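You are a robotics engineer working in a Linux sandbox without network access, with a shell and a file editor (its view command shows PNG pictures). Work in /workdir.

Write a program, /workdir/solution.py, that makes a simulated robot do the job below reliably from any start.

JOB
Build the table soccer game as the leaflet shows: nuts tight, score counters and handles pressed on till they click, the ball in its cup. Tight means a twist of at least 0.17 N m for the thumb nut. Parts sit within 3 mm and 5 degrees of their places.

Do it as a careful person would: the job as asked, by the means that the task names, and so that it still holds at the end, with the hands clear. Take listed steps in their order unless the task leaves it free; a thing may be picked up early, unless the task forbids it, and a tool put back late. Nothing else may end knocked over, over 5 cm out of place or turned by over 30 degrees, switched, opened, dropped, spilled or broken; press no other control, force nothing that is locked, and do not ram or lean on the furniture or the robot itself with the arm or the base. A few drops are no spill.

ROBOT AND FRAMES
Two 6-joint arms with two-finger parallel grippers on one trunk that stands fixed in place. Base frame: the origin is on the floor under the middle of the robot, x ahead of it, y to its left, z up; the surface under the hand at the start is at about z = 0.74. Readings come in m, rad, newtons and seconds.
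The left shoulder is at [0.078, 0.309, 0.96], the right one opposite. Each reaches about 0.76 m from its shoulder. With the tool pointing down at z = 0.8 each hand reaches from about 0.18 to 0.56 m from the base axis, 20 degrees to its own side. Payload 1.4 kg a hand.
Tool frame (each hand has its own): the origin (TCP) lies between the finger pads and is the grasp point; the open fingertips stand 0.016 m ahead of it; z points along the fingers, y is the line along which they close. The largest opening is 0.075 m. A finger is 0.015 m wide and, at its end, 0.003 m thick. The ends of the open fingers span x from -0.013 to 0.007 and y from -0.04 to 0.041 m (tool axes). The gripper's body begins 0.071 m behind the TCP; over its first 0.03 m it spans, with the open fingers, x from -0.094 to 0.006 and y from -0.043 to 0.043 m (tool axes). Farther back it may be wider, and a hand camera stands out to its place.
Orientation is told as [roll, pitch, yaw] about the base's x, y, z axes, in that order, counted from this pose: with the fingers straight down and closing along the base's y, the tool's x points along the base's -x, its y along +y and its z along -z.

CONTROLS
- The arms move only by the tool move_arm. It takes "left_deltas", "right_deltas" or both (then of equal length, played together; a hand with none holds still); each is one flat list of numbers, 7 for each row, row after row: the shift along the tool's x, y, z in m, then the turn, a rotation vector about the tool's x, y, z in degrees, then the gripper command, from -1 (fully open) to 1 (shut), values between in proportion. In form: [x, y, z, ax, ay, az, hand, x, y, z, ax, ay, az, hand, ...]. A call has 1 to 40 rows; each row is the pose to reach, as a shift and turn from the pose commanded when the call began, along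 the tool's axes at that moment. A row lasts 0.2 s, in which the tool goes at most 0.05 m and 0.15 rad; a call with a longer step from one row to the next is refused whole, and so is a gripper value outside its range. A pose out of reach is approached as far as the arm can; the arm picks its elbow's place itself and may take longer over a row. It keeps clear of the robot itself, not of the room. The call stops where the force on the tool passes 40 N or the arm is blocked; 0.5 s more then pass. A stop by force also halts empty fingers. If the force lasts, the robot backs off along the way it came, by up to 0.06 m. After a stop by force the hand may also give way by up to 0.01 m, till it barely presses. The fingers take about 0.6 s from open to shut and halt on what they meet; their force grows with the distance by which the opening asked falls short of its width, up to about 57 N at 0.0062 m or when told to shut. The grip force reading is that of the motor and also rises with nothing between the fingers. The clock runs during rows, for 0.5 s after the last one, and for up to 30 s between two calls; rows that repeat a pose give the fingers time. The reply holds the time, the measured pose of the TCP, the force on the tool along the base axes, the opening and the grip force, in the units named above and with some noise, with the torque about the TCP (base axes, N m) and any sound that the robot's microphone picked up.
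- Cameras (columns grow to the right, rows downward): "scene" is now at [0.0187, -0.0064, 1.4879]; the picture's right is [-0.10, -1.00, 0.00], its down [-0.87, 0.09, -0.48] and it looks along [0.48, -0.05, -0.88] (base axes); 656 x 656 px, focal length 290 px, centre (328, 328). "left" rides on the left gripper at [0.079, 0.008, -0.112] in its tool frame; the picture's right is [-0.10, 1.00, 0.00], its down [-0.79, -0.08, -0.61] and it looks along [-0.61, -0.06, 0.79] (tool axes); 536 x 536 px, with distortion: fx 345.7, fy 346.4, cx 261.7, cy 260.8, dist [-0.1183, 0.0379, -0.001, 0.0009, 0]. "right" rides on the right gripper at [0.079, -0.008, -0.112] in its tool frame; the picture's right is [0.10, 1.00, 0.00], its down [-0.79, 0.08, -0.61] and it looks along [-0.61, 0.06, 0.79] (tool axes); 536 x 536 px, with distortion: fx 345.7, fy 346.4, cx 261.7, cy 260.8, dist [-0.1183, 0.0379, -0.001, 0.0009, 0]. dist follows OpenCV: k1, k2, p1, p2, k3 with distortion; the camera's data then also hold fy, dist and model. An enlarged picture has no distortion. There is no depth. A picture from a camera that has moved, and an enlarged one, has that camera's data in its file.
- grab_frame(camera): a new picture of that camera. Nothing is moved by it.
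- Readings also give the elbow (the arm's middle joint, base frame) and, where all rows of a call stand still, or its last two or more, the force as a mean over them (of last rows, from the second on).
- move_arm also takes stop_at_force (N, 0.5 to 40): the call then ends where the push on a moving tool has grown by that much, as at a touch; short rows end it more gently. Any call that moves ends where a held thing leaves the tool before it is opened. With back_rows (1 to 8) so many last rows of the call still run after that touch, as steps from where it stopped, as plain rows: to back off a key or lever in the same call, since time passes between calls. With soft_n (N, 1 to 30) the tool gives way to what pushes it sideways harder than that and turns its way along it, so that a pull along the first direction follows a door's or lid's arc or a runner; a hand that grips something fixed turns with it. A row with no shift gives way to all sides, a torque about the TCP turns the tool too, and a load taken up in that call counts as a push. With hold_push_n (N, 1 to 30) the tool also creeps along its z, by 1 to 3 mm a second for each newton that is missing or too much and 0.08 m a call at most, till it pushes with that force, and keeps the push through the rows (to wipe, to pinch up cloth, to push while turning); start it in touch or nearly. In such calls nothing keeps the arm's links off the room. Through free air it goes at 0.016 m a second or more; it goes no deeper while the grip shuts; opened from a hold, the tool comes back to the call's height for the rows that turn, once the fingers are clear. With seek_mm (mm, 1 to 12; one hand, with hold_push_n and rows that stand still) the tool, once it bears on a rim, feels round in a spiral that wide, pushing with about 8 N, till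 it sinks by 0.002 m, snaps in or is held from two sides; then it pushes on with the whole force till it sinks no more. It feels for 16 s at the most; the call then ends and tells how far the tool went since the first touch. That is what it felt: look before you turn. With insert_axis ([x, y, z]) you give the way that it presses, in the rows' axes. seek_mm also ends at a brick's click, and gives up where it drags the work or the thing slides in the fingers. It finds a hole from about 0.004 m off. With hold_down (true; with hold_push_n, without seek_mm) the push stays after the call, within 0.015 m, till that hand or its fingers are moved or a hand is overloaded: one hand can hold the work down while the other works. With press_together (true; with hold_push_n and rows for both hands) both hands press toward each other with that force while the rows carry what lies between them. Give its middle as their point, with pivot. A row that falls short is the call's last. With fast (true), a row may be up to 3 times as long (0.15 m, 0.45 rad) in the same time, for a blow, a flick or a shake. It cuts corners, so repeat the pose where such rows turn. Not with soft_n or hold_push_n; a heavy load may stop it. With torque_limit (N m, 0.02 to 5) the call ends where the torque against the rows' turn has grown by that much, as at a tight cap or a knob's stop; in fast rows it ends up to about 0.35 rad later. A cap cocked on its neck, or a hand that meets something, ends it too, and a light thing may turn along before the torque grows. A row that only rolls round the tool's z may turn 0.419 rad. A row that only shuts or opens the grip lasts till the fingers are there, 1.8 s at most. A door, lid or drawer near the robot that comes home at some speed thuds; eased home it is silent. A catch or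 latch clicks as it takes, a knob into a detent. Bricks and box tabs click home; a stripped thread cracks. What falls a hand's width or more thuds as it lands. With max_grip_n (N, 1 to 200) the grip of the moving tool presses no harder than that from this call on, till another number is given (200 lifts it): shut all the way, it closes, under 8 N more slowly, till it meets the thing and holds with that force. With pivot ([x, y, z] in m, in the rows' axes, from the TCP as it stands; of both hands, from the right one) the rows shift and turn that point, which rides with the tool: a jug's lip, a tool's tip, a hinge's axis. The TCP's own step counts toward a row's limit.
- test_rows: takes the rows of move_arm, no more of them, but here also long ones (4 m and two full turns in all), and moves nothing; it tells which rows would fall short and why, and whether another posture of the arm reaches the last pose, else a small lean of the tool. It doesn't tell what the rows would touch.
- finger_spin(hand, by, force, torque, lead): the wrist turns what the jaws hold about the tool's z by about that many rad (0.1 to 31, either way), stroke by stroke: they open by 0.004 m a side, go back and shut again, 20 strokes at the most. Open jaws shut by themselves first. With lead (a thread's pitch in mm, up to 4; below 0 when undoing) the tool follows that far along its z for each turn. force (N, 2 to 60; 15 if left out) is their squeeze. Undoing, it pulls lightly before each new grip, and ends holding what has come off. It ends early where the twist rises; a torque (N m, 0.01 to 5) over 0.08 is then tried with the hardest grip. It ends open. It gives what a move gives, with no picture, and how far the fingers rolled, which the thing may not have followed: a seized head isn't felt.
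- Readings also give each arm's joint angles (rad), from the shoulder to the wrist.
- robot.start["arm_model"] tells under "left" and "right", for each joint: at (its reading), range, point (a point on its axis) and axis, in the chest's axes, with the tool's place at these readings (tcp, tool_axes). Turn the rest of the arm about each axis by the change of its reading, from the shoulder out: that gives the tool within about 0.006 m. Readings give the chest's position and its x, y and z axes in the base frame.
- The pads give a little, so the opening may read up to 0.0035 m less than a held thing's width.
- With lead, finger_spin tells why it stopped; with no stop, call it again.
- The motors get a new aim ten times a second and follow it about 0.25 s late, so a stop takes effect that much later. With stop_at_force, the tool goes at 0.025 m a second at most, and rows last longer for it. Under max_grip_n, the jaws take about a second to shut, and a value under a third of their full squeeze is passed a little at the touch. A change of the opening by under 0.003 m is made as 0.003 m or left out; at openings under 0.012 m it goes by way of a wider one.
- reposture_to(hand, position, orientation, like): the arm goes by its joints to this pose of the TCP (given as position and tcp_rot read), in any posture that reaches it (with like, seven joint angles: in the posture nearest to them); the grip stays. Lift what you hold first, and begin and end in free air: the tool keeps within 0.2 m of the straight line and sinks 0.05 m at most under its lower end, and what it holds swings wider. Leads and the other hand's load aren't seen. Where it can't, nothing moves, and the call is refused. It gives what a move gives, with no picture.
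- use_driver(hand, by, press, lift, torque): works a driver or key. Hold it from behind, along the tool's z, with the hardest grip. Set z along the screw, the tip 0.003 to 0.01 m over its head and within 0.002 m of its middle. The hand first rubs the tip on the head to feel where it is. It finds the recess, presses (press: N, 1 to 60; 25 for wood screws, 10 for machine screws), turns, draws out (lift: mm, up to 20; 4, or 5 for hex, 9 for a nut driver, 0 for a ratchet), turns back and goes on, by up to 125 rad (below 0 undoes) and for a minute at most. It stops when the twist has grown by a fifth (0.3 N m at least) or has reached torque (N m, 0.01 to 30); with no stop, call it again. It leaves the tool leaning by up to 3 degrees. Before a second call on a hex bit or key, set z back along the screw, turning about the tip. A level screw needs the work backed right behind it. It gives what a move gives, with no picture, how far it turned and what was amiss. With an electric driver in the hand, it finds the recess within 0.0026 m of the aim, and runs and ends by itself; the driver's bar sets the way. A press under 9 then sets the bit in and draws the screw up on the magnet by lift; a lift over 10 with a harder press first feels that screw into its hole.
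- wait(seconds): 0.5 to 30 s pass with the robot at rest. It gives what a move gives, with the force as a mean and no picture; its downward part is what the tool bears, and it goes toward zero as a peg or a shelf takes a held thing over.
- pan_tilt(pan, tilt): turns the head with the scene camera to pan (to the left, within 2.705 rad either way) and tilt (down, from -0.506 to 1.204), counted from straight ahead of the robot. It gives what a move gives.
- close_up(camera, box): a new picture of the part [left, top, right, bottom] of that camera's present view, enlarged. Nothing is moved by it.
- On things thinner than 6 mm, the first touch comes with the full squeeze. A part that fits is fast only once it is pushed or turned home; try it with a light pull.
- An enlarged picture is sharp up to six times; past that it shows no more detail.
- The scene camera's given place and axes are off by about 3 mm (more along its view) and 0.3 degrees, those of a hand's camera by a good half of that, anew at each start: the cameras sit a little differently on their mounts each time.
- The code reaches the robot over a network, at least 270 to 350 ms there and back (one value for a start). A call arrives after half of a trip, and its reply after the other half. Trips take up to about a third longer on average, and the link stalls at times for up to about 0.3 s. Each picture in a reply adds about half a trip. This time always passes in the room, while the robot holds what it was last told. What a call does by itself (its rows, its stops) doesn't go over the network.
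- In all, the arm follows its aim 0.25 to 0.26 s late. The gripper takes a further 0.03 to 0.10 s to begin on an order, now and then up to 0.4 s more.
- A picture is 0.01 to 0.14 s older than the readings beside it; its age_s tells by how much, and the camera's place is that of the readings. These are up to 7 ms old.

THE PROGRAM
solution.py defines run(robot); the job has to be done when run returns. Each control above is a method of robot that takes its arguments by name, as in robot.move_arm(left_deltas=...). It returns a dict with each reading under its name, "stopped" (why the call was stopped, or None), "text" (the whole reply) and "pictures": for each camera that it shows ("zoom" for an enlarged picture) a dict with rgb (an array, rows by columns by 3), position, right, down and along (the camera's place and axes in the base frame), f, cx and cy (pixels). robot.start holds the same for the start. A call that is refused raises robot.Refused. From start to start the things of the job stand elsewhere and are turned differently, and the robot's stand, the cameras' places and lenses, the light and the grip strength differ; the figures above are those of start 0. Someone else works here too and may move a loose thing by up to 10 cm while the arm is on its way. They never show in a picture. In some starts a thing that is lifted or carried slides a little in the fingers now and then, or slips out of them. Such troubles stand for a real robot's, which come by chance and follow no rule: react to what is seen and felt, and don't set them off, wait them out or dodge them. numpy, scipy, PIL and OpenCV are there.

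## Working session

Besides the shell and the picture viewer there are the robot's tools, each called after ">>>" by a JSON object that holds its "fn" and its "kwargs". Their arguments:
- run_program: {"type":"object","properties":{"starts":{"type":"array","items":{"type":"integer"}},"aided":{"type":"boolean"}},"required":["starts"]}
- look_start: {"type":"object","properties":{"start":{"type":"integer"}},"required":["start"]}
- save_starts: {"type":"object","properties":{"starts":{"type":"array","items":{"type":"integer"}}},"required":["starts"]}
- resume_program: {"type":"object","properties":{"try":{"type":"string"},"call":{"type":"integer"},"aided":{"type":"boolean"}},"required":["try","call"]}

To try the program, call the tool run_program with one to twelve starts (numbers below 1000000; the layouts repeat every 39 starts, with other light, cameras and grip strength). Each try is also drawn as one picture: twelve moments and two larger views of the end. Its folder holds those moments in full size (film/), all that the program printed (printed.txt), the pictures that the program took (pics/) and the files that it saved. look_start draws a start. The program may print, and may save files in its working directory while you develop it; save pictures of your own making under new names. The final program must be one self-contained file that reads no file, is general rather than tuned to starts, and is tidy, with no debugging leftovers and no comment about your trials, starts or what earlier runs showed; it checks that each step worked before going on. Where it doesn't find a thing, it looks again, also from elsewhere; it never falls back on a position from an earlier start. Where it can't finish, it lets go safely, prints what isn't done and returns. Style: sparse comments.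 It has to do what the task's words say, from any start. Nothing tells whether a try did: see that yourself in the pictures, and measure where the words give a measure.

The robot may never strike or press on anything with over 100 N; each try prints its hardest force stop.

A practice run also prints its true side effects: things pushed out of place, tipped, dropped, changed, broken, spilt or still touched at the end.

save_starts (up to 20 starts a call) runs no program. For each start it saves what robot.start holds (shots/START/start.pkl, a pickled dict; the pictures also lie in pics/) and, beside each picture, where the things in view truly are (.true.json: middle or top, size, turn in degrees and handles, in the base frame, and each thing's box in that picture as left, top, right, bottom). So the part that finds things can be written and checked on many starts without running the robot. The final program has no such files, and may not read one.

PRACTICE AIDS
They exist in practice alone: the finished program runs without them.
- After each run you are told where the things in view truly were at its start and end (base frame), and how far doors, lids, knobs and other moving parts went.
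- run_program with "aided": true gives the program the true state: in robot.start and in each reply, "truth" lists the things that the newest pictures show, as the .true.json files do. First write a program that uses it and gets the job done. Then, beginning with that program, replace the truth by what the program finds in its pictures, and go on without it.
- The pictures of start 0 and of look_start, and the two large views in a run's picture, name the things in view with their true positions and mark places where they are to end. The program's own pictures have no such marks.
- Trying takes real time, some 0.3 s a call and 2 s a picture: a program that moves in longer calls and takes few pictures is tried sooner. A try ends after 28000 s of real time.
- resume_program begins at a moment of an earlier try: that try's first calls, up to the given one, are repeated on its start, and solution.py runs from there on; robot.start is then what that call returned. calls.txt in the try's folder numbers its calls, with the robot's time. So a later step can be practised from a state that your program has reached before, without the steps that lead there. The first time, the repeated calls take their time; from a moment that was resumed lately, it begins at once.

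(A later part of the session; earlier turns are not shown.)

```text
  at grasp [ 0.82  0.77 -0.16  0.01  0.14 -0.01]
  width 15.4 15.0 [0.94 0.47 0.35 0.12 0.26 0.05]
  fit case [-0.22 -0.77 -0.14 -0.08  0.16  0.25] 0.97 = 0.95 1 505
case off [-3.8  -9.25  0.    0.    0.    0.47]
TROUBLE it cannot be pressed
handle of the blue defense rod: it cannot be pressed
  fit case [0.21 0.41 0.19 0.06 0.09 0.08] 0.98 = 0.95 1 506
TROUBLE it cannot be pressed
handle of the blue defense rod: it cannot be pressed
  fit case [-0.3   0.46  0.04  0.03  0.13  0.04] 0.98 = 0.95 1 509
stand handle of the blue defense rod 2.5 [390. -50.] 0 [4.66 1.42]
route case 1 hops 2.4 right 28 checks [390. -50.] tilts 15.0 15.0
  fit case [ 0.04  0.9  -0.78 -0.14 -0.09  0.29] 0.96 = 0.93 1 177
  fit case [-0.61  0.34  0.45  0.12  0.12  0.02] 0.97 = 0.93 1 216
  hover [-0.21 -0.05 -0.4   0.07 -0.12  0.27]
  at grasp [ 1.76  0.3  -0.29 -0.11  0.09  0.02]
  width 15.4 15.0 [ 1.66  0.09  0.16 -0.11  0.2   0.07]
  fit case [-0.17 -1.26  0.06  0.01  0.19  0.41] 0.97 = 0.95 1 514
case off [-6.44 -2.64  0.    0.    0.    1.22]
TROUBLE it cannot be pressed
handle of the blue defense rod: it cannot be pressed
  fit case [ 0.48  0.08 -0.05  0.08  0.13  0.07] 0.98 = 0.95 1 511
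stand handle of the blue defense rod 2.4 [390. -50.] 0 [1.99 1.42]
TROUBLE it cannot be pressed
handle of the blue defense rod: it cannot be pressed
  fit case [ 0.13  0.16 -0.18  0.07  0.11  0.01] 0.98 = 0.95 1 517
stand handle of the blue defense rod 2.9 [385. -10.] 0 [5.99 1.82]
route case 1 hops 2.4 right 28 checks [385. -10.] tilts 15.0 15.0
  fit case [-0.16  1.06 -0.6  -0.15 -0.04  0.24] 0.96 = 0.92 1 173
  fit case [-0.73  0.55  0.32  0.07  0.09  0.08] 0.96 = 0.93 1 211
  hover [ 1.28 -1.08 -0.    0.25  0.51  0.22]
  at grasp [ 0.59  0.43 -0.4  -0.02  0.36  0.07]
  width 15.4 15.0 [ 0.63  0.04 -0.3   0.12  0.38  0.19]
  fit case [-0.8  -0.33 -0.11 -0.01  0.21  0.26] 0.98 = 0.96 1 508
case off [-3.84 -4.71  0.    0.    0.    1.1 ]
TROUBLE it cannot be pressed
handle of the blue defense rod: it cannot be pressed
  fit case [ 0.28  0.33 -0.01  0.11  0.1   0.04] 0.98 = 0.95 1 505
stand handle of the blue defense rod 2.8 [385. -10.] 0 [2.4  1.82]
TROUBLE it cannot be pressed
handle of the blue defense rod: it cannot be pressed
Stopped, as the handle of the blue defense rod could not be fitted.
Not done: handle of the blue defense rod, ball

start 162: the program ran to its end; ended at 4044 s after 1845 calls; force stops 0; side effects: none; picture: runs/054_start162/film.png
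truly, at the start (base frame, m): soccer game case middle [0.509, -0.245, 0.781], turned -90.0 degrees; red defense rod middle [0.608, 0.341, 0.776], turned -46.0 degrees; blue attack rod middle [0.572, 0.258, 0.776], turned -52.0 degrees; red attack rod middle [0.626, 0.382, 0.776], turned -52.0 degrees; blue defense rod middle [0.59, 0.3, 0.776], turned -46.0 degrees; goal middle [0.394, -0.507, 0.76], turned 161.0 degrees; side rail middle [0.511, 0.157, 0.746], turned -91.0 degrees; goal middle [0.451, -0.403, 0.76], turned -103.0 degrees; side rail middle [0.611, -0.527, 0.746], turned 102.0 degrees; small ball middle [0.581, -0.39, 0.751], turned -150.0 degrees; rod handle middle [0.351, -0.075, 0.75], turned 179.0 degrees; thumb nut middle [0.386, 0.072, 0.746], turned 44.0 degrees; rod handle middle [0.369, 0.006, 0.75], turned -5.0 degrees; thumb nut middle [0.302, -0.102, 0.746], turned 39.0 degrees; rod handle middle [0.416, -0.091, 0.75], turned -163.0 degrees; thumb nut middle [0.471, -0.078, 0.746], turned -178.0 degrees
truly, at the end (base frame, m): soccer game case middle [0.441, -0.041, 0.781], turned -80.0 degrees; red defense rod middle [0.34, -0.043, 0.785], turned 10.0 degrees; blue attack rod middle [0.41, -0.06, 0.785], turned 10.0 degrees; red attack rod middle [0.474, -0.023, 0.785], turned -171.0 degrees; blue defense rod middle [0.542, -0.036, 0.785], turned 9.0 degrees; goal middle [0.594, -0.015, 0.774], turned -80.0 degrees; side rail middle [0.427, 0.047, 0.804], turned -80.0 degrees; goal middle [0.29, -0.067, 0.774], turned 100.0 degrees; side rail middle [0.457, -0.128, 0.804], turned 100.0 degrees; small ball middle [0.292, -0.136, 0.788], turned 12.0 degrees; thumb nut middle [0.588, -0.106, 0.816], turned 178.0 degrees; rod handle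 middle [0.566, -0.173, 0.794], turned -169.0 degrees; rod handle middle [0.434, -0.197, 0.794], turned -170.0 degrees; thumb nut middle [0.328, -0.152, 0.816], turned 150.0 degrees; rod handle middle [0.449, 0.114, 0.794], turned -174.0 degrees; red score counter middle [0.3, -0.066, 0.811], turned -79.0 degrees
1 -0.34 -0.03]
  at grasp [-1.29  0.51 -0.51 -0.28 -0.29  0.17]
  width 15.5 15.0 [-1.39  0.6  -0.08 -0.36 -0.29  0.28]
  fit case [ 0.63 -1.08 -0.06  0.32  0.04 -0.09] 0.97 = 0.94 1 573
case off [-4.76 -0.32  0.    0.    0.    0.61]
route ball 2 hops 5.4 right 10200 checks [325. 180.] tilts 25.0 25.0
  fit ball [ 1.35  0.21  0.12 -0.01 -0.01 -0.  ] 0.95 = 0.91 1 34
  fit ball [ 0.16  2.86 -0.02 -0.03  0.03  0.  ] 0.84 = 0.7 1 29
  hover [ 0.38 -2.2   1.01  0.06  0.11  0.03]
  at grasp [-1.34  0.05 -1.85  0.21 -0.12 -0.06]
  at grasp again [-0.45 -0.12  0.73  0.21 -0.12 -0.06]
  width 21.1 22.0 [ 0.31 -0.09  1.18  0.06 -0.01 -0.16]
  fit ball [ 0.74  0.08  0.47 -0.    0.25 -0.02] 0.76 = 0.6 0.95 14
  laid [ 1.66  1.45  1.38  0.15 -0.07  0.07]
route ball 1 hops 2.3 left 98 checks [ 305.2  -135.46] tilts 0.0 0.0
  fit ball [ 1.34 -2.91  0.04  0.04 -0.03  0.  ] 0.96 = 0.91 1 36
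  fit ball [ 1.89  0.41  0.17  0.05 -0.01 -0.  ] 0.91 = 0.82 1 31
  hover [ 0.21 -0.67  1.35 -0.14 -0.04 -0.16]
  at grasp [-0.24  0.14  0.27 -0.12  0.14 -0.01]
  width 21.1 22.0 [-0.39 -0.14  1.14 -0.05  0.03 -0.14]
  fit case [ 0.99  0.54  2.09 -0.39 -0.28  0.25] 0.97 = 0.93 1 256
  fit ball [-1.93  0.93 -1.33 -0.04  0.09  0.01] 0.92 = 0.85 1 30
  fit case [ 2.05  1.75  0.18 -0.22 -0.18  0.45] 0.98 = 0.97 1 255
  fit ball [-1.83  0.86 -1.35 -0.   -0.01  0.02] 0.88 = 0.78 1 13
  peck 0 sunk -4.0 track [ 1.1  -0.    0.29] off [ 1.68 -2.7   3.97 -0.39 -0.43 -0.38]
  fit case [ 0.08 -0.22 -0.06  0.    0.   -0.01] 1.0 = 0.99 1 225
  fit ball [-1.56  0.92 -1.39  0.01 -0.1   0.  ] 0.81 = 0.66 1 10
  peck 0 sunk -4.0 track [-0.13 -0.12  0.84] off [ 0.92 -3.27  3.97 -0.21 -0.13 -0.21]
  fit case [-0.04  0.1   0.21  0.01  0.01 -0.01] 1.0 = 1.0 1 229
  fit ball [-1.74  0.89 -1.39 -0.01 -0.04  0.01] 0.83 = 0.7 1 11
  peck 0 sunk -3.2 track [ 0.73 -0.54 -0.24] off [-0.27 -3.11  3.18  0.04  0.04  0.1 ]
  fit case [ 0.27  0.27 -0.08  0.05 -0.07 -0.01] 1.0 = 1.0 1 220
  fit ball [-1.77  0.88 -1.38 -0.01 -0.03  0.01] 0.85 = 0.71 1 11
  peck 3 sunk -0.2 track [-0.78 -1.16 -0.46] off [ 1.42 -2.18  0.21  0.12  0.13  0.1 ]
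  slide 0.2 [ 1.42 -2.18  0.21  0.12  0.13  0.1 ]
  fit case [-0.58 -0.57  0.58  0.04  0.06 -0.12] 1.0 = 1.0 1 250
  fit ball [ 0.22  0.26 -0.08 -0.84 -1.49 -1.11] 0.98 = 0.97 1 35
  fit ball [ 0.6   0.34 -0.8  -1.06 -1.96 -2.77] 0.98 = 0.97 1 35
seated ball [ 0.22  0.26 -0.08 -0.84 -1.49 -1.11] 0.98
DONE ball
CHECKPOINT FAILED 'NoneType' object has no attribute 'n'
The game is built.

start 163: the program ran to its end; ended at 3567 s after 1612 calls; force stops 0; side effects: none; picture: runs/054_start163/film.png
truly, at the start (base frame, m): soccer game case middle [0.459, -0.145, 0.781], turned -90.0 degrees; red defense rod middle [0.472, 0.425, 0.776], turned -80.0 degrees; blue attack rod middle [0.462, 0.335, 0.776], turned -90.0 degrees; red attack rod middle [0.477, 0.469, 0.776], turned -90.0 degrees; blue defense rod middle [0.467, 0.38, 0.776], turned -80.0 degrees; goal middle [0.253, -0.307, 0.76], turned 158.0 degrees; side rail middle [0.452, 0.253, 0.746], turned -89.0 degrees; goal middle [0.372, -0.302, 0.76], turned 111.0 degrees; side rail middle [0.433, -0.394, 0.746], turned -81.0 degrees; small ball middle [0.547, -0.324, 0.751], turned 35.0 degrees; rod handle middle [0.275, 0.052, 0.75], turned 179.0 degrees; thumb nut middle [0.464, 0.054, 0.746], turned -15.0 degrees; rod handle middle [0.341, 0.022, 0.75], turned -8.0 degrees; thumb nut middle [0.265, 0.265, 0.746], turned -89.0 degrees; rod handle middle [0.415, 0.109, 0.75], turned -165.0 degrees; thumb nut middle [0.234, -0.146, 0.746], turned -71.0 degrees
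truly, at the end (base frame, m): soccer game case middle [0.463, -0.039, 0.781], turned -79.0 degrees; red defense rod middle [0.363, -0.045, 0.785], turned 12.0 degrees; blue attack rod middle [0.433, -0.058, 0.785], turned 11.0 degrees; red attack rod middle [0.494, -0.017, 0.785], turned 12.0 degrees; blue defense rod middle [0.564, -0.03, 0.785], turned 12.0 degrees; goal middle [0.615, -0.007, 0.774], turned -78.0 degrees; side rail middle [0.482, -0.126, 0.804], turned 102.0 degrees; goal middle [0.313, -0.069, 0.774], turned 101.0 degrees; side rail middle [0.448, 0.049, 0.804], turned -78.0 degrees; small ball middle [0.317, -0.138, 0.788], turned -170.0 degrees; rod handle middle [0.461, -0.195, 0.794], turned 11.0 degrees; thumb nut middle [0.353, -0.152, 0.816], turned -12.0 degrees; rod handle middle [0.335, 0.092, 0.794], turned -168.0 degrees; thumb nut middle [0.318, 0.022, 0.816], turned 32.0 degrees; rod handle middle [0.466, 0.12, 0.794], turned 12.0 degrees; thumb nut middle [0.612, -0.1, 0.816], turned -14.0 degrees
nse rod [ 0.44  0.4  -0.6  -0.66  8.35  0.02] 0.75 = 0.56 1 155
seated red defense rod [ 0.45  0.32 -0.07 -0.23  5.22  0.08] 0.75
DONE handle of the red defense rod
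CHECKPOINT FAILED 'NoneType' object has no attribute 'n'
stand ball 0.4 [460. -30.] 12 [30.63  0.  ]
route case 1 hops 2.9 right 44 checks [460. -30.] tilts 15.0 15.0
  fit case [ 4.07 -1.58 -0.16 -0.13 -0.27 -0.25] 0.95 = 0.9 1 159
  fit case [-1.53  1.98  0.36  0.1   0.05  0.27] 0.93 = 0.87 1 195
  hover [-0.62 -2.2   0.45  0.36 -0.14  0.33]
  at grasp [1.67 0.82 0.32 0.   0.4  0.01]
  width 15.4 15.0 [ 1.64  0.42  0.24  0.2   0.29 -0.1 ]
  fit case [-1.24 -0.09  0.08  0.2  -0.09 -0.02] 0.98 = 0.96 1 581
case off [2.63 1.36 0.   0.   0.   0.56]
route ball 2 hops 4.6 right 9130 checks [265. 120.] tilts 0.0 0.0
  fit ball [ 0.55 -2.35  0.18 -0.01 -0.05  0.  ] 0.98 = 0.97 1 37
  fit ball [ 0.23  3.18 -0.51  0.01 -0.01 -0.  ] 0.96 = 0.92 1 35
  hover [-3.4  -1.24 -0.36  0.06 -0.3   0.11]
  at grasp [ 0.56 -0.08 -1.19 -0.13  0.11  0.03]
  width 21.1 22.0 [ 0.5  -0.66  0.94  0.1  -0.   -0.07]
  fit ball [ 0.32  0.08 -0.22  0.4  -0.1   0.05] 0.95 = 0.91 1 16
  laid [-0.43  0.65 -0.79  0.15 -0.06 -0.24]
route ball 1 hops 2.4 left 1698 checks [ 317.19 -130.11] tilts 0.0 0.0
  fit ball [ 0.5  -1.8  -0.07  0.03 -0.   -0.  ] 0.99 = 0.98 1 38
  fit ball [-1.46 -0.13 -0.21 -0.04  0.01 -0.  ] 0.91 = 0.83 1 32
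  hover [ 0.81 -0.41  0.18  0.27 -0.13 -0.22]
  at grasp [-0.68 -1.25 -0.    0.22 -0.12  0.16]
  width 20.9 22.0 [ 0.55 -1.23  0.76  0.21 -0.01 -0.12]
  fit case [ 0.25  0.36  0.52 -0.38 -0.14  0.34] 0.96 = 0.93 1 280
  fit ball [ 1.33  1.32  0.92 -0.03  0.02  0.01] 0.96 = 0.93 1 29
  fit case [ 1.99  2.12 -0.05 -0.27 -0.05  0.42] 0.99 = 0.98 1 271
  fit ball [ 0.97  1.18  0.97 -0.02  0.02  0.02] 0.9 = 0.87 0.93 15
  peck 0 sunk -3.8 track [-0.21  0.39  0.83] off [ 0.58  0.07  3.77 -0.1  -0.63 -0.34]
  fit case [ 0.32  0.36 -0.04  0.11 -0.04  0.  ] 0.99 = 0.98 1 230
  fit ball [ 1.02  1.18  0.97 -0.01  0.01  0.03] 0.89 = 0.88 0.91 15
  peck 3 sunk -1.9 track [-1.41 -1.52  1.43] off [ 0.08  0.78  1.9   0.43  0.05 -0.19]
  slide 1.9 [ 0.08  0.78  1.9   0.43  0.05 -0.19]
  fit case [ 0.66 -0.4   1.55  0.07 -0.07 -0.12] 0.99 = 0.98 1 245
  fit ball [ 0.05  0.27 -0.16 -1.43  0.   -0.06] 0.94 = 0.88 1 27
  fit ball [ 0.39  0.43 -0.83 -3.48 -0.99 -1.23] 0.94 = 0.88 1 28
seated ball [ 0.05  0.27 -0.16 -1.43  0.   -0.06] 0.94
DONE ball
CHECKPOINT FAILED 'NoneType' object has no attribute 'n'
The game is built.

start 165: the program ran to its end; ended at 3573 s after 1628 calls; force stops 0; side effects: none; picture: runs/054_start165/film.png
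truly, at the start (base frame, m): soccer game case middle [0.472, -0.129, 0.781], turned -89.0 degrees; red defense rod middle [0.432, 0.439, 0.776], turned -89.0 degrees; blue attack rod middle [0.415, 0.351, 0.776], turned -98.0 degrees; red attack rod middle [0.44, 0.483, 0.776], turned -98.0 degrees; blue defense rod middle [0.424, 0.395, 0.776], turned -89.0 degrees; goal middle [0.381, -0.337, 0.76], turned -31.0 degrees; side rail middle [0.408, 0.255, 0.746], turned -91.0 degrees; goal middle [0.596, -0.315, 0.76], turned -140.0 degrees; side rail middle [0.445, -0.47, 0.746], turned -77.0 degrees; small ball middle [0.247, -0.19, 0.751], turned 150.0 degrees; rod handle middle [0.258, 0.018, 0.75], turned 148.0 degrees; thumb nut middle [0.279, 0.164, 0.746], turned 78.0 degrees; rod handle middle [0.355, 0.098, 0.75], turned -12.0 degrees; thumb nut middle [0.265, -0.061, 0.746], turned 94.0 degrees; rod handle middle [0.415, 0.116, 0.75], turned 168.0 degrees; thumb nut middle [0.579, 0.176, 0.746], turned -109.0 degrees
truly, at the end (base frame, m): soccer game case middle [0.466, -0.027, 0.781], turned -77.0 degrees; red defense rod middle [0.365, -0.035, 0.785], turned 13.0 degrees; blue attack rod middle [0.436, -0.048, 0.785], turned 13.0 degrees; red attack rod middle [0.496, -0.004, 0.785], turned 14.0 degrees; blue defense rod middle [0.566, -0.016, 0.785], turned 13.0 degrees; goal middle [0.316, -0.061, 0.774], turned 103.0 degrees; side rail middle [0.488, -0.113, 0.804], turned 103.0 degrees; goal middle [0.617, 0.009, 0.774], turned -76.0 degrees; side rail middle [0.446, 0.06, 0.804], turned -77.0 degrees; small ball middle [0.322, -0.13, 0.788], turned -90.0 degrees; rod handle middle [0.599, -0.151, 0.794], turned 13.0 degrees; thumb nut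 middle [0.576, 0.09, 0.816], turned 30.0 degrees; rod handle middle [0.334, 0.101, 0.794], turned -167.0 degrees; thumb nut middle [0.615, -0.084, 0.816], turned -119.0 degrees; rod handle middle [0.464, 0.132, 0.794], turned 14.0 degrees; thumb nut middle [0.358, -0.143, 0.816], turned 116.0 degrees
 [ 0.11  1.06 -0.27 -0.14 -0.1  -0.13]
  width 15.6 15.0 [-0.26  0.17 -0.5   0.09 -0.11 -0.13]
  fit case [-0.   -0.16 -0.17  0.04  0.16  0.24] 0.99 = 0.98 1 609
case off [ 1.77 -0.15  0.    0.    0.    0.44]
route ball 2 hops 4.7 right 10722 checks [265. 150.] tilts 7.0 7.0
  fit ball [ 1.45 -0.57  0.04  0.    0.03 -0.  ] 0.91 = 1.0 0.83 36
  fit ball [-1.09 -0.86  0.27 -0.01 -0.   -0.  ] 0.93 = 0.99 0.88 39
  hover [ 0.15  0.22  0.07 -0.37 -0.11 -0.25]
  at grasp [-0.42 -0.01  0.64 -0.32 -0.14 -0.07]
  width 21.1 22.0 [-1.17 -0.53  0.65 -0.23 -0.26 -0.24]
  fit ball [ 0.38  0.01 -0.05 -0.09  0.03  0.02] 0.93 = 0.87 1 17
  laid [-2.61 -0.88  1.28 -0.34  0.32 -0.09]
route ball 1 hops 2.4 left 300 checks [ 316.47 -131.47] tilts 0.0 0.0
  fit ball [0.53 1.18 0.08 0.01 0.01 0.  ] 0.99 = 0.99 1 37
  fit ball [-1.53 -0.8  -0.19 -0.02 -0.   -0.  ] 0.97 = 0.94 1 37
  hover [-0.15 -2.82 -0.94  0.19 -0.03  0.22]
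  at grasp [ 0.72 -0.04  0.89  0.48  0.22 -0.1 ]
  width 21.1 22.0 [ 0.82 -0.43  1.19  0.48  0.22 -0.1 ]
  fit case [ 0.63 -0.77  0.85 -0.46 -0.31  0.12] 0.98 = 0.96 1 301
  fit ball [-0.8   1.44  0.5  -0.04 -0.01  0.01] 0.87 = 0.76 1 25
  fit case [ 2.06  2.71 -0.32 -0.32  0.12  0.55] 0.98 = 0.96 1 262
  fit ball [-0.83  1.35  0.47  0.04 -0.03  0.01] 0.68 = 0.48 0.96 9
  fit ball [ 0.04  0.16 -0.42  0.99 -0.27  0.  ] 0.68 = 0.48 0.96 9
  peck 0 sunk -4.1 track [-1.2   0.11  1.55] off [ 1.86  2.41  4.07 -0.06 -0.26 -0.86]
  fit case [ 0.13  0.12  0.02  0.1   0.07 -0.01] 0.99 = 0.98 1 237
  fit ball [-0.86  1.1   0.48 -0.02 -0.02  0.02] 0.71 = 0.57 0.89 9
  peck 0 sunk -1.6 track [-1.32  1.1  -1.33] off [ 3.53 -0.93  1.62  0.09 -0.31 -0.1 ]
  fit case [-0.11 -0.11  0.24 -0.01 -0.07  0.  ] 0.99 = 0.98 1 234
  fit ball [-0.84  1.32  0.52  0.08 -0.03  0.02] 0.75 = 0.57 1.0 9
  peck 0 sunk -4.9 track [-0.12 -1.59  1.54] off [ 0.44 -0.33  4.86  0.24  0.11 -0.07]
  fit case [ 0.16  0.04 -0.68  0.04  0.04  0.02] 0.99 = 0.98 1 238
  fit ball [-0.85  1.19  0.5   0.02 -0.02  0.02] 0.72 = 0.56 0.94 9
  peck 3 sunk -1.4 track [ 0.04 -1.88  0.88] off [-0.11 -0.34  1.37  0.18  0.62 -0.21]
  slide 1.4 [-0.11 -0.34  1.37  0.18  0.62 -0.21]
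  fit case [ 0.27 -0.41  1.59 -0.12 -0.17 -0.14] 0.99 = 0.98 1 240
  fit ball [-0.26  0.2  -0.01 -1.12  0.36 -1.79] 0.97 = 0.94 1 31
  fit ball [-0.22  0.3  -0.22 -1.89  0.57 -2.92] 0.97 = 0.94 1 31
seated ball [-0.26  0.2  -0.01 -1.12  0.36 -1.79] 0.97
DONE ball
CHECKPOINT FAILED 'NoneType' object has no attribute 'n'
The game is built.

start 166: the program ran to its end; ended at 4574 s after 2133 calls; force stops 0; side effects: none; picture: runs/054_start166/film.png
truly, at the start (base frame, m): soccer game case middle [0.504, -0.216, 0.781], turned -90.0 degrees; red defense rod middle [0.501, 0.38, 0.776], turned -84.0 degrees; blue attack rod middle [0.503, 0.29, 0.776], turned -92.0 degrees; red attack rod middle [0.5, 0.425, 0.776], turned -92.0 degrees; blue defense rod middle [0.502, 0.335, 0.776], turned -84.0 degrees; goal middle [0.423, -0.366, 0.76], turned -166.0 degrees; side rail middle [0.532, 0.228, 0.746], turned 92.0 degrees; goal middle [0.509, -0.07, 0.76], turned -15.0 degrees; side rail middle [0.579, -0.488, 0.746], turned 111.0 degrees; small ball middle [0.372, -0.427, 0.751], turned 142.0 degrees; rod handle middle [0.434, 0.109, 0.75], turned 171.0 degrees; thumb nut middle [0.327, 0.125, 0.746], turned 70.0 degrees; rod handle middle [0.334, 0.037, 0.75], turned 24.0 degrees; thumb nut middle [0.527, 0.177, 0.746], turned 170.0 degrees; rod handle middle [0.414, 0.028, 0.75], turned -174.0 degrees; thumb nut middle [0.722, 0.046, 0.746], turned -111.0 degrees
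truly, at the end (base frame, m): soccer game case middle [0.447, -0.042, 0.781], turned -79.0 degrees; red defense rod middle [0.347, -0.047, 0.785], turned 10.0 degrees; blue attack rod middle [0.417, -0.062, 0.785], turned -169.0 degrees; red attack rod middle [0.48, -0.02, 0.785], turned -171.0 degrees; blue defense rod middle [0.548, -0.034, 0.785], turned 10.0 degrees; goal middle [0.296, -0.069, 0.774], turned 101.0 degrees; side rail middle [0.431, 0.046, 0.804], turned 101.0 degrees; goal middle [0.6, -0.013, 0.774], turned -78.0 degrees; side rail middle [0.466, -0.129, 0.804], turned 101.0 degrees; small ball middle [0.3, -0.139, 0.788], turned -28.0 degrees; rod handle middle [0.454, 0.117, 0.794], turned 11.0 degrees; thumb nut middle [0.302, 0.021, 0.816], turned -135.0 degrees; rod handle middle [0.443, -0.198, 0.794], turned -169.0 degrees; thumb nut middle [0.335, -0.154, 0.816], turned -158.0 degrees; rod handle middle [0.323, 0.091, 0.794], turned 10.0 degrees; thumb nut middle [0.595, -0.105, 0.816], turned -40.0 degrees
e defense rod [-0.37 -3.1  -0.29 -0.03 -3.24  0.03] 0.81
DONE handle of the blue defense rod
CHECKPOINT FAILED 'NoneType' object has no attribute 'n'
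stand ball 0.3 [460. -30.] 12 [6.89 0.  ]
route case 1 hops 2.9 right 52 checks [460. -30.] tilts 15.0 15.0
  fit case [ 1.23 -0.99 -0.05 -0.21  0.25 -0.32] 0.95 = 0.9 1 179
  fit case [-1.92  1.88  0.41  0.03  0.09  0.25] 0.94 = 0.89 1 193
  hover [-0.79 -3.09  0.34  0.27  0.1   0.57]
  at grasp [ 0.75  1.53 -0.61 -0.28  0.17 -0.03]
  width 15.4 15.0 [ 0.81  0.13 -0.6   0.23  0.16 -0.02]
  fit case [ 2.12  0.63  0.76  0.26  0.16 -0.56] 0.96 = 0.92 1 586
case off [0.09 1.24 0.   0.   0.   0.16]
route ball 2 hops 5.4 right 13496 checks [385. 135.] tilts 15.0 15.0
  fit ball [ 0.48 -1.22 -0.   -0.02  0.03 -0.  ] 0.93 = 0.87 1 34
  fit ball [ 1.1   1.65  0.2  -0.08 -0.03 -0.  ] 0.91 = 0.82 1 33
  hover [ 2.2  -3.13 -1.44 -0.07  0.27  0.48]
  at grasp [ 1.15  0.61 -0.2  -0.14  0.11 -0.03]
  width 21.1 22.0 [ 1.36  0.52  0.26 -0.05  0.11 -0.15]
  fit ball [-0.09  0.2  -0.23  0.01  0.3  -0.04] 0.65 = 0.74 0.57 16
  fit ball [ 0.24  0.24 -0.51 -0.05  3.05  0.01] 0.65 = 0.74 0.57 16
  laid [-0.74 -0.37 -0.28 -0.06 -0.02 -0.21]
route ball 1 hops 2.3 left 76 checks [ 314.03 -129.75] tilts 0.0 0.0
  fit ball [-0.83 -3.19 -0.21  0.03 -0.03  0.  ] 0.98 = 0.96 1 37
  fit ball [ 2.15  0.09  0.18  0.01  0.   -0.  ] 0.92 = 0.85 1 32
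  hover [ 1.7  -1.17  0.18 -0.14 -0.05 -0.11]
  at grasp [-0.45 -0.15  0.19 -0.38 -0.25 -0.17]
  width 21.1 22.0 [-0.85 -1.06  0.49 -0.14 -0.14 -0.16]
  fit case [-0.81 -0.21  0.36 -0.47  0.02  0.17] 0.96 = 0.93 1 275
  fit ball [-0.01  0.52 -0.11 -0.06  0.26 -0.02] 0.88 = 0.77 1 25
  fit case [ 1.81  1.86  0.05 -0.2  -0.04  0.36] 0.98 = 0.97 1 274
  fit ball [-0.06  0.5  -0.11  0.01 -0.03 -0.01] 0.75 = 0.56 1 10
  peck 0 sunk -3.9 track [-0.18  1.24  0.9 ] off [-0.56 -1.99  3.95 -0.49 -0.55 -0.29]
  fit case [ 0.01  0.05 -0.08  0.09 -0.04  0.01] 0.99 = 0.99 1 230
  fit ball [-0.18  0.49 -0.1   0.01 -0.01 -0.  ] 0.84 = 0.71 1 12
  peck 3 sunk -1.5 track [-0.13 -1.14  0.66] off [-2.5  -0.84  1.49  0.36  0.27 -0.26]
  slide 1.5 [-2.5  -0.84  1.49  0.36  0.27 -0.26]
  fit case [ 0.49 -0.02  1.23 -0.07  0.04  0.  ] 0.99 = 0.98 1 283
  fit ball [ 0.17  0.31 -0.14  0.01 -0.59 -0.03] 0.95 = 0.91 1 38
  fit ball [ 0.59  0.39 -0.93 -0.05 -0.16 -0.41] 0.95 = 0.91 1 38
seated ball [ 0.17  0.31 -0.14  0.01 -0.59 -0.03] 0.95
DONE ball
CHECKPOINT FAILED 'NoneType' object has no attribute 'n'
The game is built.

start 168: the program ran to its end; ended at 3883 s after 1830 calls; force stops 0; side effects: none; picture: runs/054_start168/film.png
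truly, at the start (base frame, m): soccer game case middle [0.488, -0.105, 0.781], turned -90.0 degrees; red defense rod middle [0.454, 0.497, 0.776], turned -72.0 degrees; blue attack rod middle [0.447, 0.407, 0.776], turned -82.0 degrees; red attack rod middle [0.458, 0.542, 0.776], turned -82.0 degrees; blue defense rod middle [0.451, 0.452, 0.776], turned -72.0 degrees; goal middle [0.521, -0.416, 0.76], turned 19.0 degrees; side rail middle [0.557, 0.336, 0.746], turned -96.0 degrees; goal middle [0.401, -0.263, 0.76], turned -111.0 degrees; side rail middle [0.565, -0.335, 0.746], turned -88.0 degrees; small ball middle [0.303, -0.343, 0.751], turned -18.0 degrees; rod handle middle [0.304, 0.066, 0.75], turned -169.0 degrees; thumb nut middle [0.606, 0.238, 0.746], turned 19.0 degrees; rod handle middle [0.407, 0.183, 0.75], turned 3.0 degrees; thumb nut middle [0.324, 0.218, 0.746], turned -177.0 degrees; rod handle middle [0.403, 0.079, 0.75], turned 168.0 degrees; thumb nut middle [0.483, 0.089, 0.746], turned -110.0 degrees
truly, at the end (base frame, m): soccer game case middle [0.469, -0.026, 0.781], turned -77.0 degrees; red defense rod middle [0.369, -0.035, 0.785], turned 15.0 degrees; blue attack rod middle [0.44, -0.047, 0.785], turned -100.0 degrees; red attack rod middle [0.5, -0.004, 0.785], turned 176.0 degrees; blue defense rod middle [0.569, -0.016, 0.785], turned 13.0 degrees; goal middle [0.319, -0.059, 0.774], turned 102.0 degrees; side rail middle [0.491, -0.112, 0.804], turned 103.0 degrees; goal middle [0.621, 0.008, 0.774], turned -77.0 degrees; side rail middle [0.451, 0.061, 0.804], turned -77.0 degrees; small ball middle [0.325, -0.129, 0.788], turned -150.0 degrees; rod handle middle [0.601, -0.152, 0.794], turned 13.0 degrees; thumb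 nut middle [0.619, -0.083, 0.816], turned -101.0 degrees; rod handle middle [0.469, 0.132, 0.794], turned 13.0 degrees; thumb nut middle [0.579, 0.09, 0.816], turned -55.0 degrees; rod handle middle [0.47, -0.182, 0.794], turned 13.0 degrees; thumb nut middle [0.322, 0.032, 0.816], turned 134.0 degrees
13 -0.03  0.07] 0.99 = 0.98 1 202
  hover [ 1.34 -1.51  1.17  0.32  0.25  0.21]
  at grasp [ 1.32  0.66  0.55 -0.12  0.47  0.02]
  width 15.4 15.0 [ 1.3   0.36  0.47 -0.06  0.35  0.01]
  fit case [ 0.08 -1.15 -0.06 -0.04  0.09 -0.05] 0.99 = 0.97 1 609
case off [0.89 0.83 0.   0.   0.   0.3 ]
route ball 2 hops 5.3 right 13222 checks [310. 195.] tilts 15.0 15.0
  fit ball [ 1.   -0.48 -0.01 -0.02 -0.01  0.  ] 1.0 = 1.0 1 44
  fit ball [ 0.54  0.72  0.05 -0.04  0.01  0.  ] 1.0 = 1.0 1 42
  hover [ 1.35  1.34  1.61 -0.4   0.02  0.17]
  at grasp [ 0.19  1.21 -0.38 -0.42  0.51 -0.28]
  width 20.9 22.0 [ 0.56  0.85 -0.04 -0.36  0.39 -0.28]
  fit ball [-0.29 -0.33 -0.17 -0.51  0.3   0.13] 0.97 = 0.94 1 18
  laid [-0.92 -0.13 -1.15  0.03  0.06 -0.14]
route ball 1 hops 2.3 left 98 checks [ 315.14 -130.33] tilts 0.0 0.0
  fit ball [-0.93  2.37 -0.3  -0.01  0.01  0.  ] 0.98 = 0.96 1 36
  fit ball [ 1.61 -1.88  0.29 -0.04  0.04 -0.  ] 0.97 = 0.93 1 35
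  hover [ 2.4  -0.18  2.03 -0.02  0.01  0.09]
  at grasp [-0.37 -0.38 -0.39 -0.02  0.22 -0.04]
  width 20.9 22.0 [-0.69 -1.13  0.63  0.16  0.11 -0.15]
  fit case [ 0.4  -1.4   0.99 -0.55  0.01  0.28] 0.98 = 0.95 1 301
  fit ball [-0.79 -1.12  0.47  0.22  0.12  0.02] 0.87 = 0.76 1 24
  fit case [ 2.4   2.41 -0.09  0.03 -0.13  0.4 ] 0.95 = 0.91 1 283
  fit ball [-0.8  -0.96  0.47  0.06  0.03  0.03] 0.91 = 0.82 1 13
  peck 0 sunk -4.1 track [2.   1.5  0.54] off [ 1.45  2.26  4.08 -0.33 -0.25 -0.44]
  fit case [-0.07  0.03 -0.04  0.05 -0.   -0.07] 0.99 = 0.99 1 248
  fit ball [-0.79 -0.97  0.46  0.05  0.02  0.03] 0.91 = 0.82 1 13
  peck 0 sunk -4.4 track [0.84 0.12 1.4 ] off [ 0.97  3.05  4.43  0.14 -0.2  -0.09]
  fit case [ 0.23  0.03  0.22  0.02 -0.03  0.01] 1.0 = 0.99 1 237
  fit ball [-0.79 -0.98  0.47  0.04  0.02  0.03] 0.92 = 0.84 1 13
  peck 0 sunk -3.1 track [-0.21 -0.67  0.24] off [ 1.65  2.18  3.08  0.04  0.07 -0.06]
  fit case [-0.15 -0.26 -0.29 -0.02  0.   -0.04] 0.99 = 0.98 1 236
  fit ball [-0.79 -0.97  0.46  0.04  0.02  0.03] 0.91 = 0.82 1 13
  peck 3 sunk -1.2 track [ 0.45 -0.24  0.96] off [ 0.91  2.69  1.16 -0.2  -0.08  0.11]
  slide 1.2 [ 0.91  2.69  1.16 -0.2  -0.08  0.11]
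  fit case [ 0.74 -0.04  1.25 -0.01 -0.03 -0.02] 0.98 = 0.96 1 292
  fit ball [ 0.33 -0.08 -0.11  0.92 -1.23 -0.5 ] 0.96 = 0.92 1 32
  fit ball [ 0.47 -0.42 -0.78  1.67 -4.06 -0.9 ] 0.96 = 0.92 1 33
seated ball [ 0.33 -0.08 -0.11  0.92 -1.23 -0.5 ] 0.96
DONE ball
CHECKPOINT FAILED 'NoneType' object has no attribute 'n'
The game is built.

start 169: the program ran to its end; ended at 4376 s after 1973 calls; force stops 0; side effects: none; picture: runs/054_start169/film.png
truly, at the start (base frame, m): soccer game case middle [0.524, -0.162, 0.781], turned -91.0 degrees; red defense rod middle [0.494, 0.432, 0.776], turned -87.0 degrees; blue attack rod middle [0.486, 0.342, 0.776], turned -96.0 degrees; red attack rod middle [0.498, 0.477, 0.776], turned -96.0 degrees; blue defense rod middle [0.49, 0.387, 0.776], turned -87.0 degrees; goal middle [0.291, -0.067, 0.76], turned 79.0 degrees; side rail middle [0.74, 0.271, 0.746], turned -88.0 degrees; goal middle [0.433, -0.339, 0.76], turned 30.0 degrees; side rail middle [0.548, -0.399, 0.746], turned 91.0 degrees; small ball middle [0.322, -0.356, 0.751], turned -92.0 degrees; rod handle middle [0.311, 0.109, 0.75], turned 148.0 degrees; thumb nut middle [0.378, 0.129, 0.746], turned -60.0 degrees; rod handle middle [0.314, 0.025, 0.75], turned 24.0 degrees; thumb nut middle [0.425, -0.019, 0.746], turned 122.0 degrees; rod handle middle [0.447, 0.094, 0.75], turned 180.0 degrees; thumb nut middle [0.691, -0.02, 0.746], turned -105.0 degrees
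truly, at the end (base frame, m): soccer game case middle [0.464, -0.028, 0.781], turned -77.0 degrees; red defense rod middle [0.364, -0.036, 0.785], turned 102.0 degrees; blue attack rod middle [0.435, -0.048, 0.785], turned -77.0 degrees; red attack rod middle [0.496, -0.005, 0.785], turned 103.0 degrees; blue defense rod middle [0.566, -0.017, 0.785], turned -167.0 degrees; goal middle [0.314, -0.06, 0.774], turned 103.0 degrees; side rail middle [0.485, -0.114, 0.804], turned 103.0 degrees; goal middle [0.616, 0.006, 0.774], turned -78.0 degrees; side rail middle [0.445, 0.059, 0.804], turned 103.0 degrees; small ball middle [0.32, -0.129, 0.788], turned -131.0 degrees; rod handle middle [0.334, 0.1, 0.794], turned 23.0 degrees; thumb nut middle [0.317, 0.031, 0.816], turned 92.0 degrees; rod handle middle [0.465, -0.184, 0.794], turned 12.0 degrees; thumb nut middle [0.356, -0.143, 0.816], turned -33.0 degrees; rod handle middle [0.595, -0.153, 0.794], turned -167.0 degrees; thumb nut middle [0.575, 0.088, 0.816], turned -161.0 degrees
all 0.3 [460. -30.] 12 [10.41  0.  ]
route case 1 hops 2.9 right 52 checks [460. -30.] tilts 15.0 15.0
  fit case [ 0.23 -1.83 -1.17 -0.46 -0.25  0.04] 0.96 = 0.92 1 171
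  fit case [ 0.03  0.59  0.47  0.13  0.03 -0.08] 0.97 = 0.94 1 210
  hover [-1.2   0.9  -0.96  0.07 -0.03 -0.22]
  at grasp [ 0.79  1.08 -0.24 -0.35  0.14 -0.  ]
  width 15.299999999999999 15.0 [ 0.83 -0.11 -0.28  0.02  0.2  -0.11]
  fit case [ 0.88  0.1   0.36  0.28  0.14 -0.02] 0.98 = 0.96 1 596
case off [-0.39  1.98  0.    0.    0.    0.21]
route ball 2 hops 5.2 right 13186 checks [310. 195.] tilts 15.0 15.0
  fit ball [-2.4  -2.44 -0.16 -0.   -0.01  0.  ] 1.0 = 0.99 1 45
  fit ball [-0.07  1.81  0.04  0.03  0.05 -0.  ] 0.97 = 0.93 1 40
  hover [ 1.19 -2.3  -0.26  0.18  0.14  0.08]
  at grasp [ 0.36 -0.13 -0.58  0.03 -0.24 -0.  ]
  width 20.8 22.0 [ 0.41  0.27 -0.36 -0.03 -0.24 -0.23]
  fit ball [0.3  0.69 0.18 0.   0.27 0.15] 0.95 = 0.91 1 19
  laid [-2.13 -0.21 -1.42 -0.22  0.21  0.01]
route ball 1 hops 2.3 left 50 checks [ 313.49 -129.24] tilts 0.0 0.0
  fit ball [ 1.3  -1.62 -0.    0.01  0.02  0.  ] 0.96 = 0.92 1 33
  fit ball [-0.7  -2.03  0.18 -0.    0.02 -0.  ] 0.92 = 0.84 1 32
  hover [ 2.7  -2.09 -0.22 -0.14 -0.05 -0.02]
  at grasp [-0.27  1.64  1.01 -0.44 -0.05 -0.1 ]
  width 21.1 22.0 [-0.34  1.91  1.01 -0.44  0.01 -0.1 ]
  fit case [-0.12 -0.59  0.07 -0.4  -0.05  0.19] 0.96 = 0.92 1 287
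  fit ball [-0.41 -0.54  0.27  0.12 -0.08 -0.01] 0.88 = 0.77 1 23
  fit case [ 2.47  2.66  0.37 -0.27 -0.1   0.45] 0.96 = 0.93 1 281
  fit ball [-0.21 -0.28  0.3   0.06 -0.03  0.01] 0.98 = 0.95 1 15
  peck 0 sunk -5.6 track [-0.12 -0.52  2.74] off [ 1.8  -1.72  5.59 -0.3   0.45 -0.27]
  fit case [ 0.17 -0.23 -0.06  0.1  -0.01 -0.02] 1.0 = 0.99 1 244
  fit ball [-0.24 -0.3   0.3   0.04 -0.02  0.01] 0.98 = 0.96 1 15
  peck 0 sunk -2.7 track [-0.42  0.68 -0.9 ] off [0.59 1.99 2.66 0.01 0.29 0.07]
  fit case [-0.03  0.08 -0.22  0.04 -0.03 -0.  ] 0.99 = 0.99 1 237
  fit ball [-0.24 -0.31  0.3   0.04 -0.01  0.01] 0.98 = 0.96 1 15
  peck 3 sunk -1.5 track [-0.14 -0.92  0.71] off [ 2.19  0.94  1.54 -0.19  0.02  0.21]
  slide 1.5 [ 2.19  0.94  1.54 -0.19  0.02  0.21]
  fit case [ 0.57 -0.17  1.09 -0.14  0.1  -0.06] 0.98 = 0.97 1 294
  fit ball [ 0.1  -0.36 -0.28  0.3   0.39  1.07] 0.97 = 0.95 1 30
  fit ball [-0.29 -0.89 -1.44  0.63  1.15  1.87] 0.98 = 0.95 1 30
seated ball [ 0.1  -0.36 -0.28  0.3   0.39  1.07] 0.97
DONE ball
CHECKPOINT FAILED 'NoneType' object has no attribute 'n'
The game is built.

start 173: the program ran to its end; ended at 4463 s after 2000 calls; force stops 0; side effects: none; picture: runs/054_start173/film.png
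truly, at the start (base frame, m): soccer game case middle [0.434, -0.197, 0.781], turned -91.0 degrees; red defense rod middle [0.5, 0.37, 0.776], turned -83.0 degrees; blue attack rod middle [0.507, 0.281, 0.776], turned -90.0 degrees; red attack rod middle [0.496, 0.415, 0.776], turned -90.0 degrees; blue defense rod middle [0.503, 0.325, 0.776], turned -83.0 degrees; goal middle [0.365, -0.35, 0.76], turned 127.0 degrees; side rail middle [0.429, 0.219, 0.746], turned -91.0 degrees; goal middle [0.296, -0.054, 0.76], turned 21.0 degrees; side rail middle [0.392, -0.427, 0.746], turned 90.0 degrees; small ball middle [0.241, -0.356, 0.751], turned -138.0 degrees; rod handle middle [0.263, 0.023, 0.75], turned 170.0 degrees; thumb nut middle [0.619, 0.162, 0.746], turned -78.0 degrees; rod handle middle [0.332, 0.037, 0.75], turned 22.0 degrees; thumb nut middle [0.34, 0.176, 0.746], turned 39.0 degrees; rod handle middle [0.389, 0.039, 0.75], turned -159.0 degrees; thumb nut middle [0.435, -0.031, 0.746], turned -25.0 degrees
truly, at the end (base frame, m): soccer game case middle [0.462, -0.051, 0.781], turned -81.0 degrees; red defense rod middle [0.361, -0.052, 0.785], turned 10.0 degrees; blue attack rod middle [0.432, -0.07, 0.785], turned 10.0 degrees; red attack rod middle [0.493, -0.03, 0.785], turned 10.0 degrees; blue defense rod middle [0.564, -0.047, 0.785], turned 10.0 degrees; goal middle [0.31, -0.076, 0.774], turned 99.0 degrees; side rail middle [0.477, -0.138, 0.804], turned -81.0 degrees; goal middle [0.615, -0.026, 0.774], turned -80.0 degrees; side rail middle [0.448, 0.035, 0.804], turned 99.0 degrees; small ball middle [0.313, -0.145, 0.788], turned -155.0 degrees; rod handle middle [0.588, -0.184, 0.794], turned -169.0 degrees; thumb nut middle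 [0.319, 0.015, 0.816], turned -121.0 degrees; rod handle middle [0.456, -0.207, 0.794], turned 10.0 degrees; thumb nut middle [0.579, 0.058, 0.816], turned 133.0 degrees; rod handle middle [0.338, 0.086, 0.794], turned 10.0 degrees; thumb nut middle [0.608, -0.117, 0.816], turned 98.0 degrees
5  0.05  0.28] 0.95 = 0.91 1 196
  hover [-2.98 -2.76  0.51  0.27 -0.46  0.47]
  at grasp [-0.71  2.24 -0.47 -0.15 -0.19  0.13]
  width 15.2 15.0 [0.24 0.29 0.6  0.34 0.03 0.01]
  fit case [ 0.31 -0.27  0.18  0.21 -0.13  0.25] 0.99 = 0.97 1 603
case off [ 2.27 -0.75  0.    0.    0.    0.54]
route ball 2 hops 4.7 right 9804 checks [250. 120.] tilts 7.0 7.0
  fit ball [ 1.52 -0.43  0.01 -0.01 -0.02 -0.  ] 1.0 = 1.0 1 37
  fit ball [ 0.52  0.62 -0.18 -0.02 -0.02  0.  ] 1.0 = 0.99 1 40
  hover [ 1.32 -0.12  1.92  0.15  0.08  0.19]
  at grasp [-0.09  1.69  0.91  0.11  0.18 -0.17]
  width 21.1 22.0 [ 1.61  1.68  1.93  0.15  0.25 -0.29]
  fit ball [-0.21 -0.18 -0.04  0.47  0.04  0.03] 0.93 = 0.86 1 17
  laid [-2.68  0.19  0.83 -0.02  0.36 -0.  ]
route ball 1 hops 2.5 left 1856 checks [ 317.25 -132.21] tilts 7.0 7.0
  fit ball [ 1.67  0.93 -0.22  0.02 -0.03  0.  ] 0.96 = 0.92 1 36
  fit ball [-1.35 -1.05  0.07  0.03 -0.04 -0.  ] 0.96 = 0.92 1 36
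  hover [ 0.53  1.16 -0.77 -0.09 -0.03  0.09]
  at grasp [-0.91 -0.66  0.46  0.02 -0.05 -0.04]
  width 21.1 22.0 [-1.07  0.11  1.15  0.04 -0.06 -0.15]
  fit case [-2.8   0.77 -0.2  -0.15 -0.39  0.28] 0.96 = 0.92 1 328
  fit ball [ 1.61  0.37 -0.95  0.07 -0.14  0.01] 0.97 = 0.94 1 30
  fit case [ 1.77  1.8   0.17  0.11 -0.11  0.29] 0.99 = 0.97 1 267
  fit ball [ 1.54  0.39 -0.97  0.01 -0.05  0.02] 0.9 = 0.82 1 24
  peck 0 sunk -3.1 track [0.06 2.14 0.05] off [-5.13  0.85  3.12 -0.04  0.4  -0.37]
  fit case [ 0.09  0.23 -0.16 -0.17  0.12  0.04] 0.99 = 0.98 1 239
  fit ball [ 1.55  0.37 -0.98 -0.01 -0.    0.02] 0.89 = 0.79 1 20
  peck 0 sunk -4.1 track [-0.06 -2.33  1.78] off [-2.46 -1.94  4.1  -0.27  0.18 -0.04]
  fit case [ 0.25 -0.03 -0.04 -0.11  0.02  0.03] 0.99 = 0.99 1 249
  fit ball [ 1.56  0.37 -0.97  0.02 -0.05  0.01] 0.9 = 0.81 1 18
  peck 0 sunk -2.4 track [-0.43  1.68 -0.29] off [-4.12  1.91  2.39  0.49  0.18 -0.15]
  fit case [-0.36  0.07 -0.2  -0.11  0.07  0.04] 1.0 = 0.99 1 238
  fit ball [ 1.47  0.34 -1.    0.01 -0.02 -0.  ] 0.97 = 0.95 1 14
  peck 3 sunk -0.1 track [ 1.63 -1.46  0.58] off [-1.02 -0.29  0.11 -0.1  -0.23 -0.15]
  slide 0.1 [-1.02 -0.29  0.11 -0.1  -0.23 -0.15]
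  fit case [ 0.72 -1.08  1.45  0.24 -0.18 -0.2 ] 0.97 = 0.94 1 278
  fit ball [-0.18 -0.21  0.05 -0.73  0.01 -2.98] 0.96 = 0.93 1 39
  fit ball [-0.29 -0.26 -0.27 -1.19 -0.26 -4.01] 0.95 = 0.91 1 38
seated ball [-0.18 -0.21  0.05 -0.73  0.01 -2.98] 0.96
DONE ball
CHECKPOINT FAILED 'NoneType' object has no attribute 'n'
The game is built.
```

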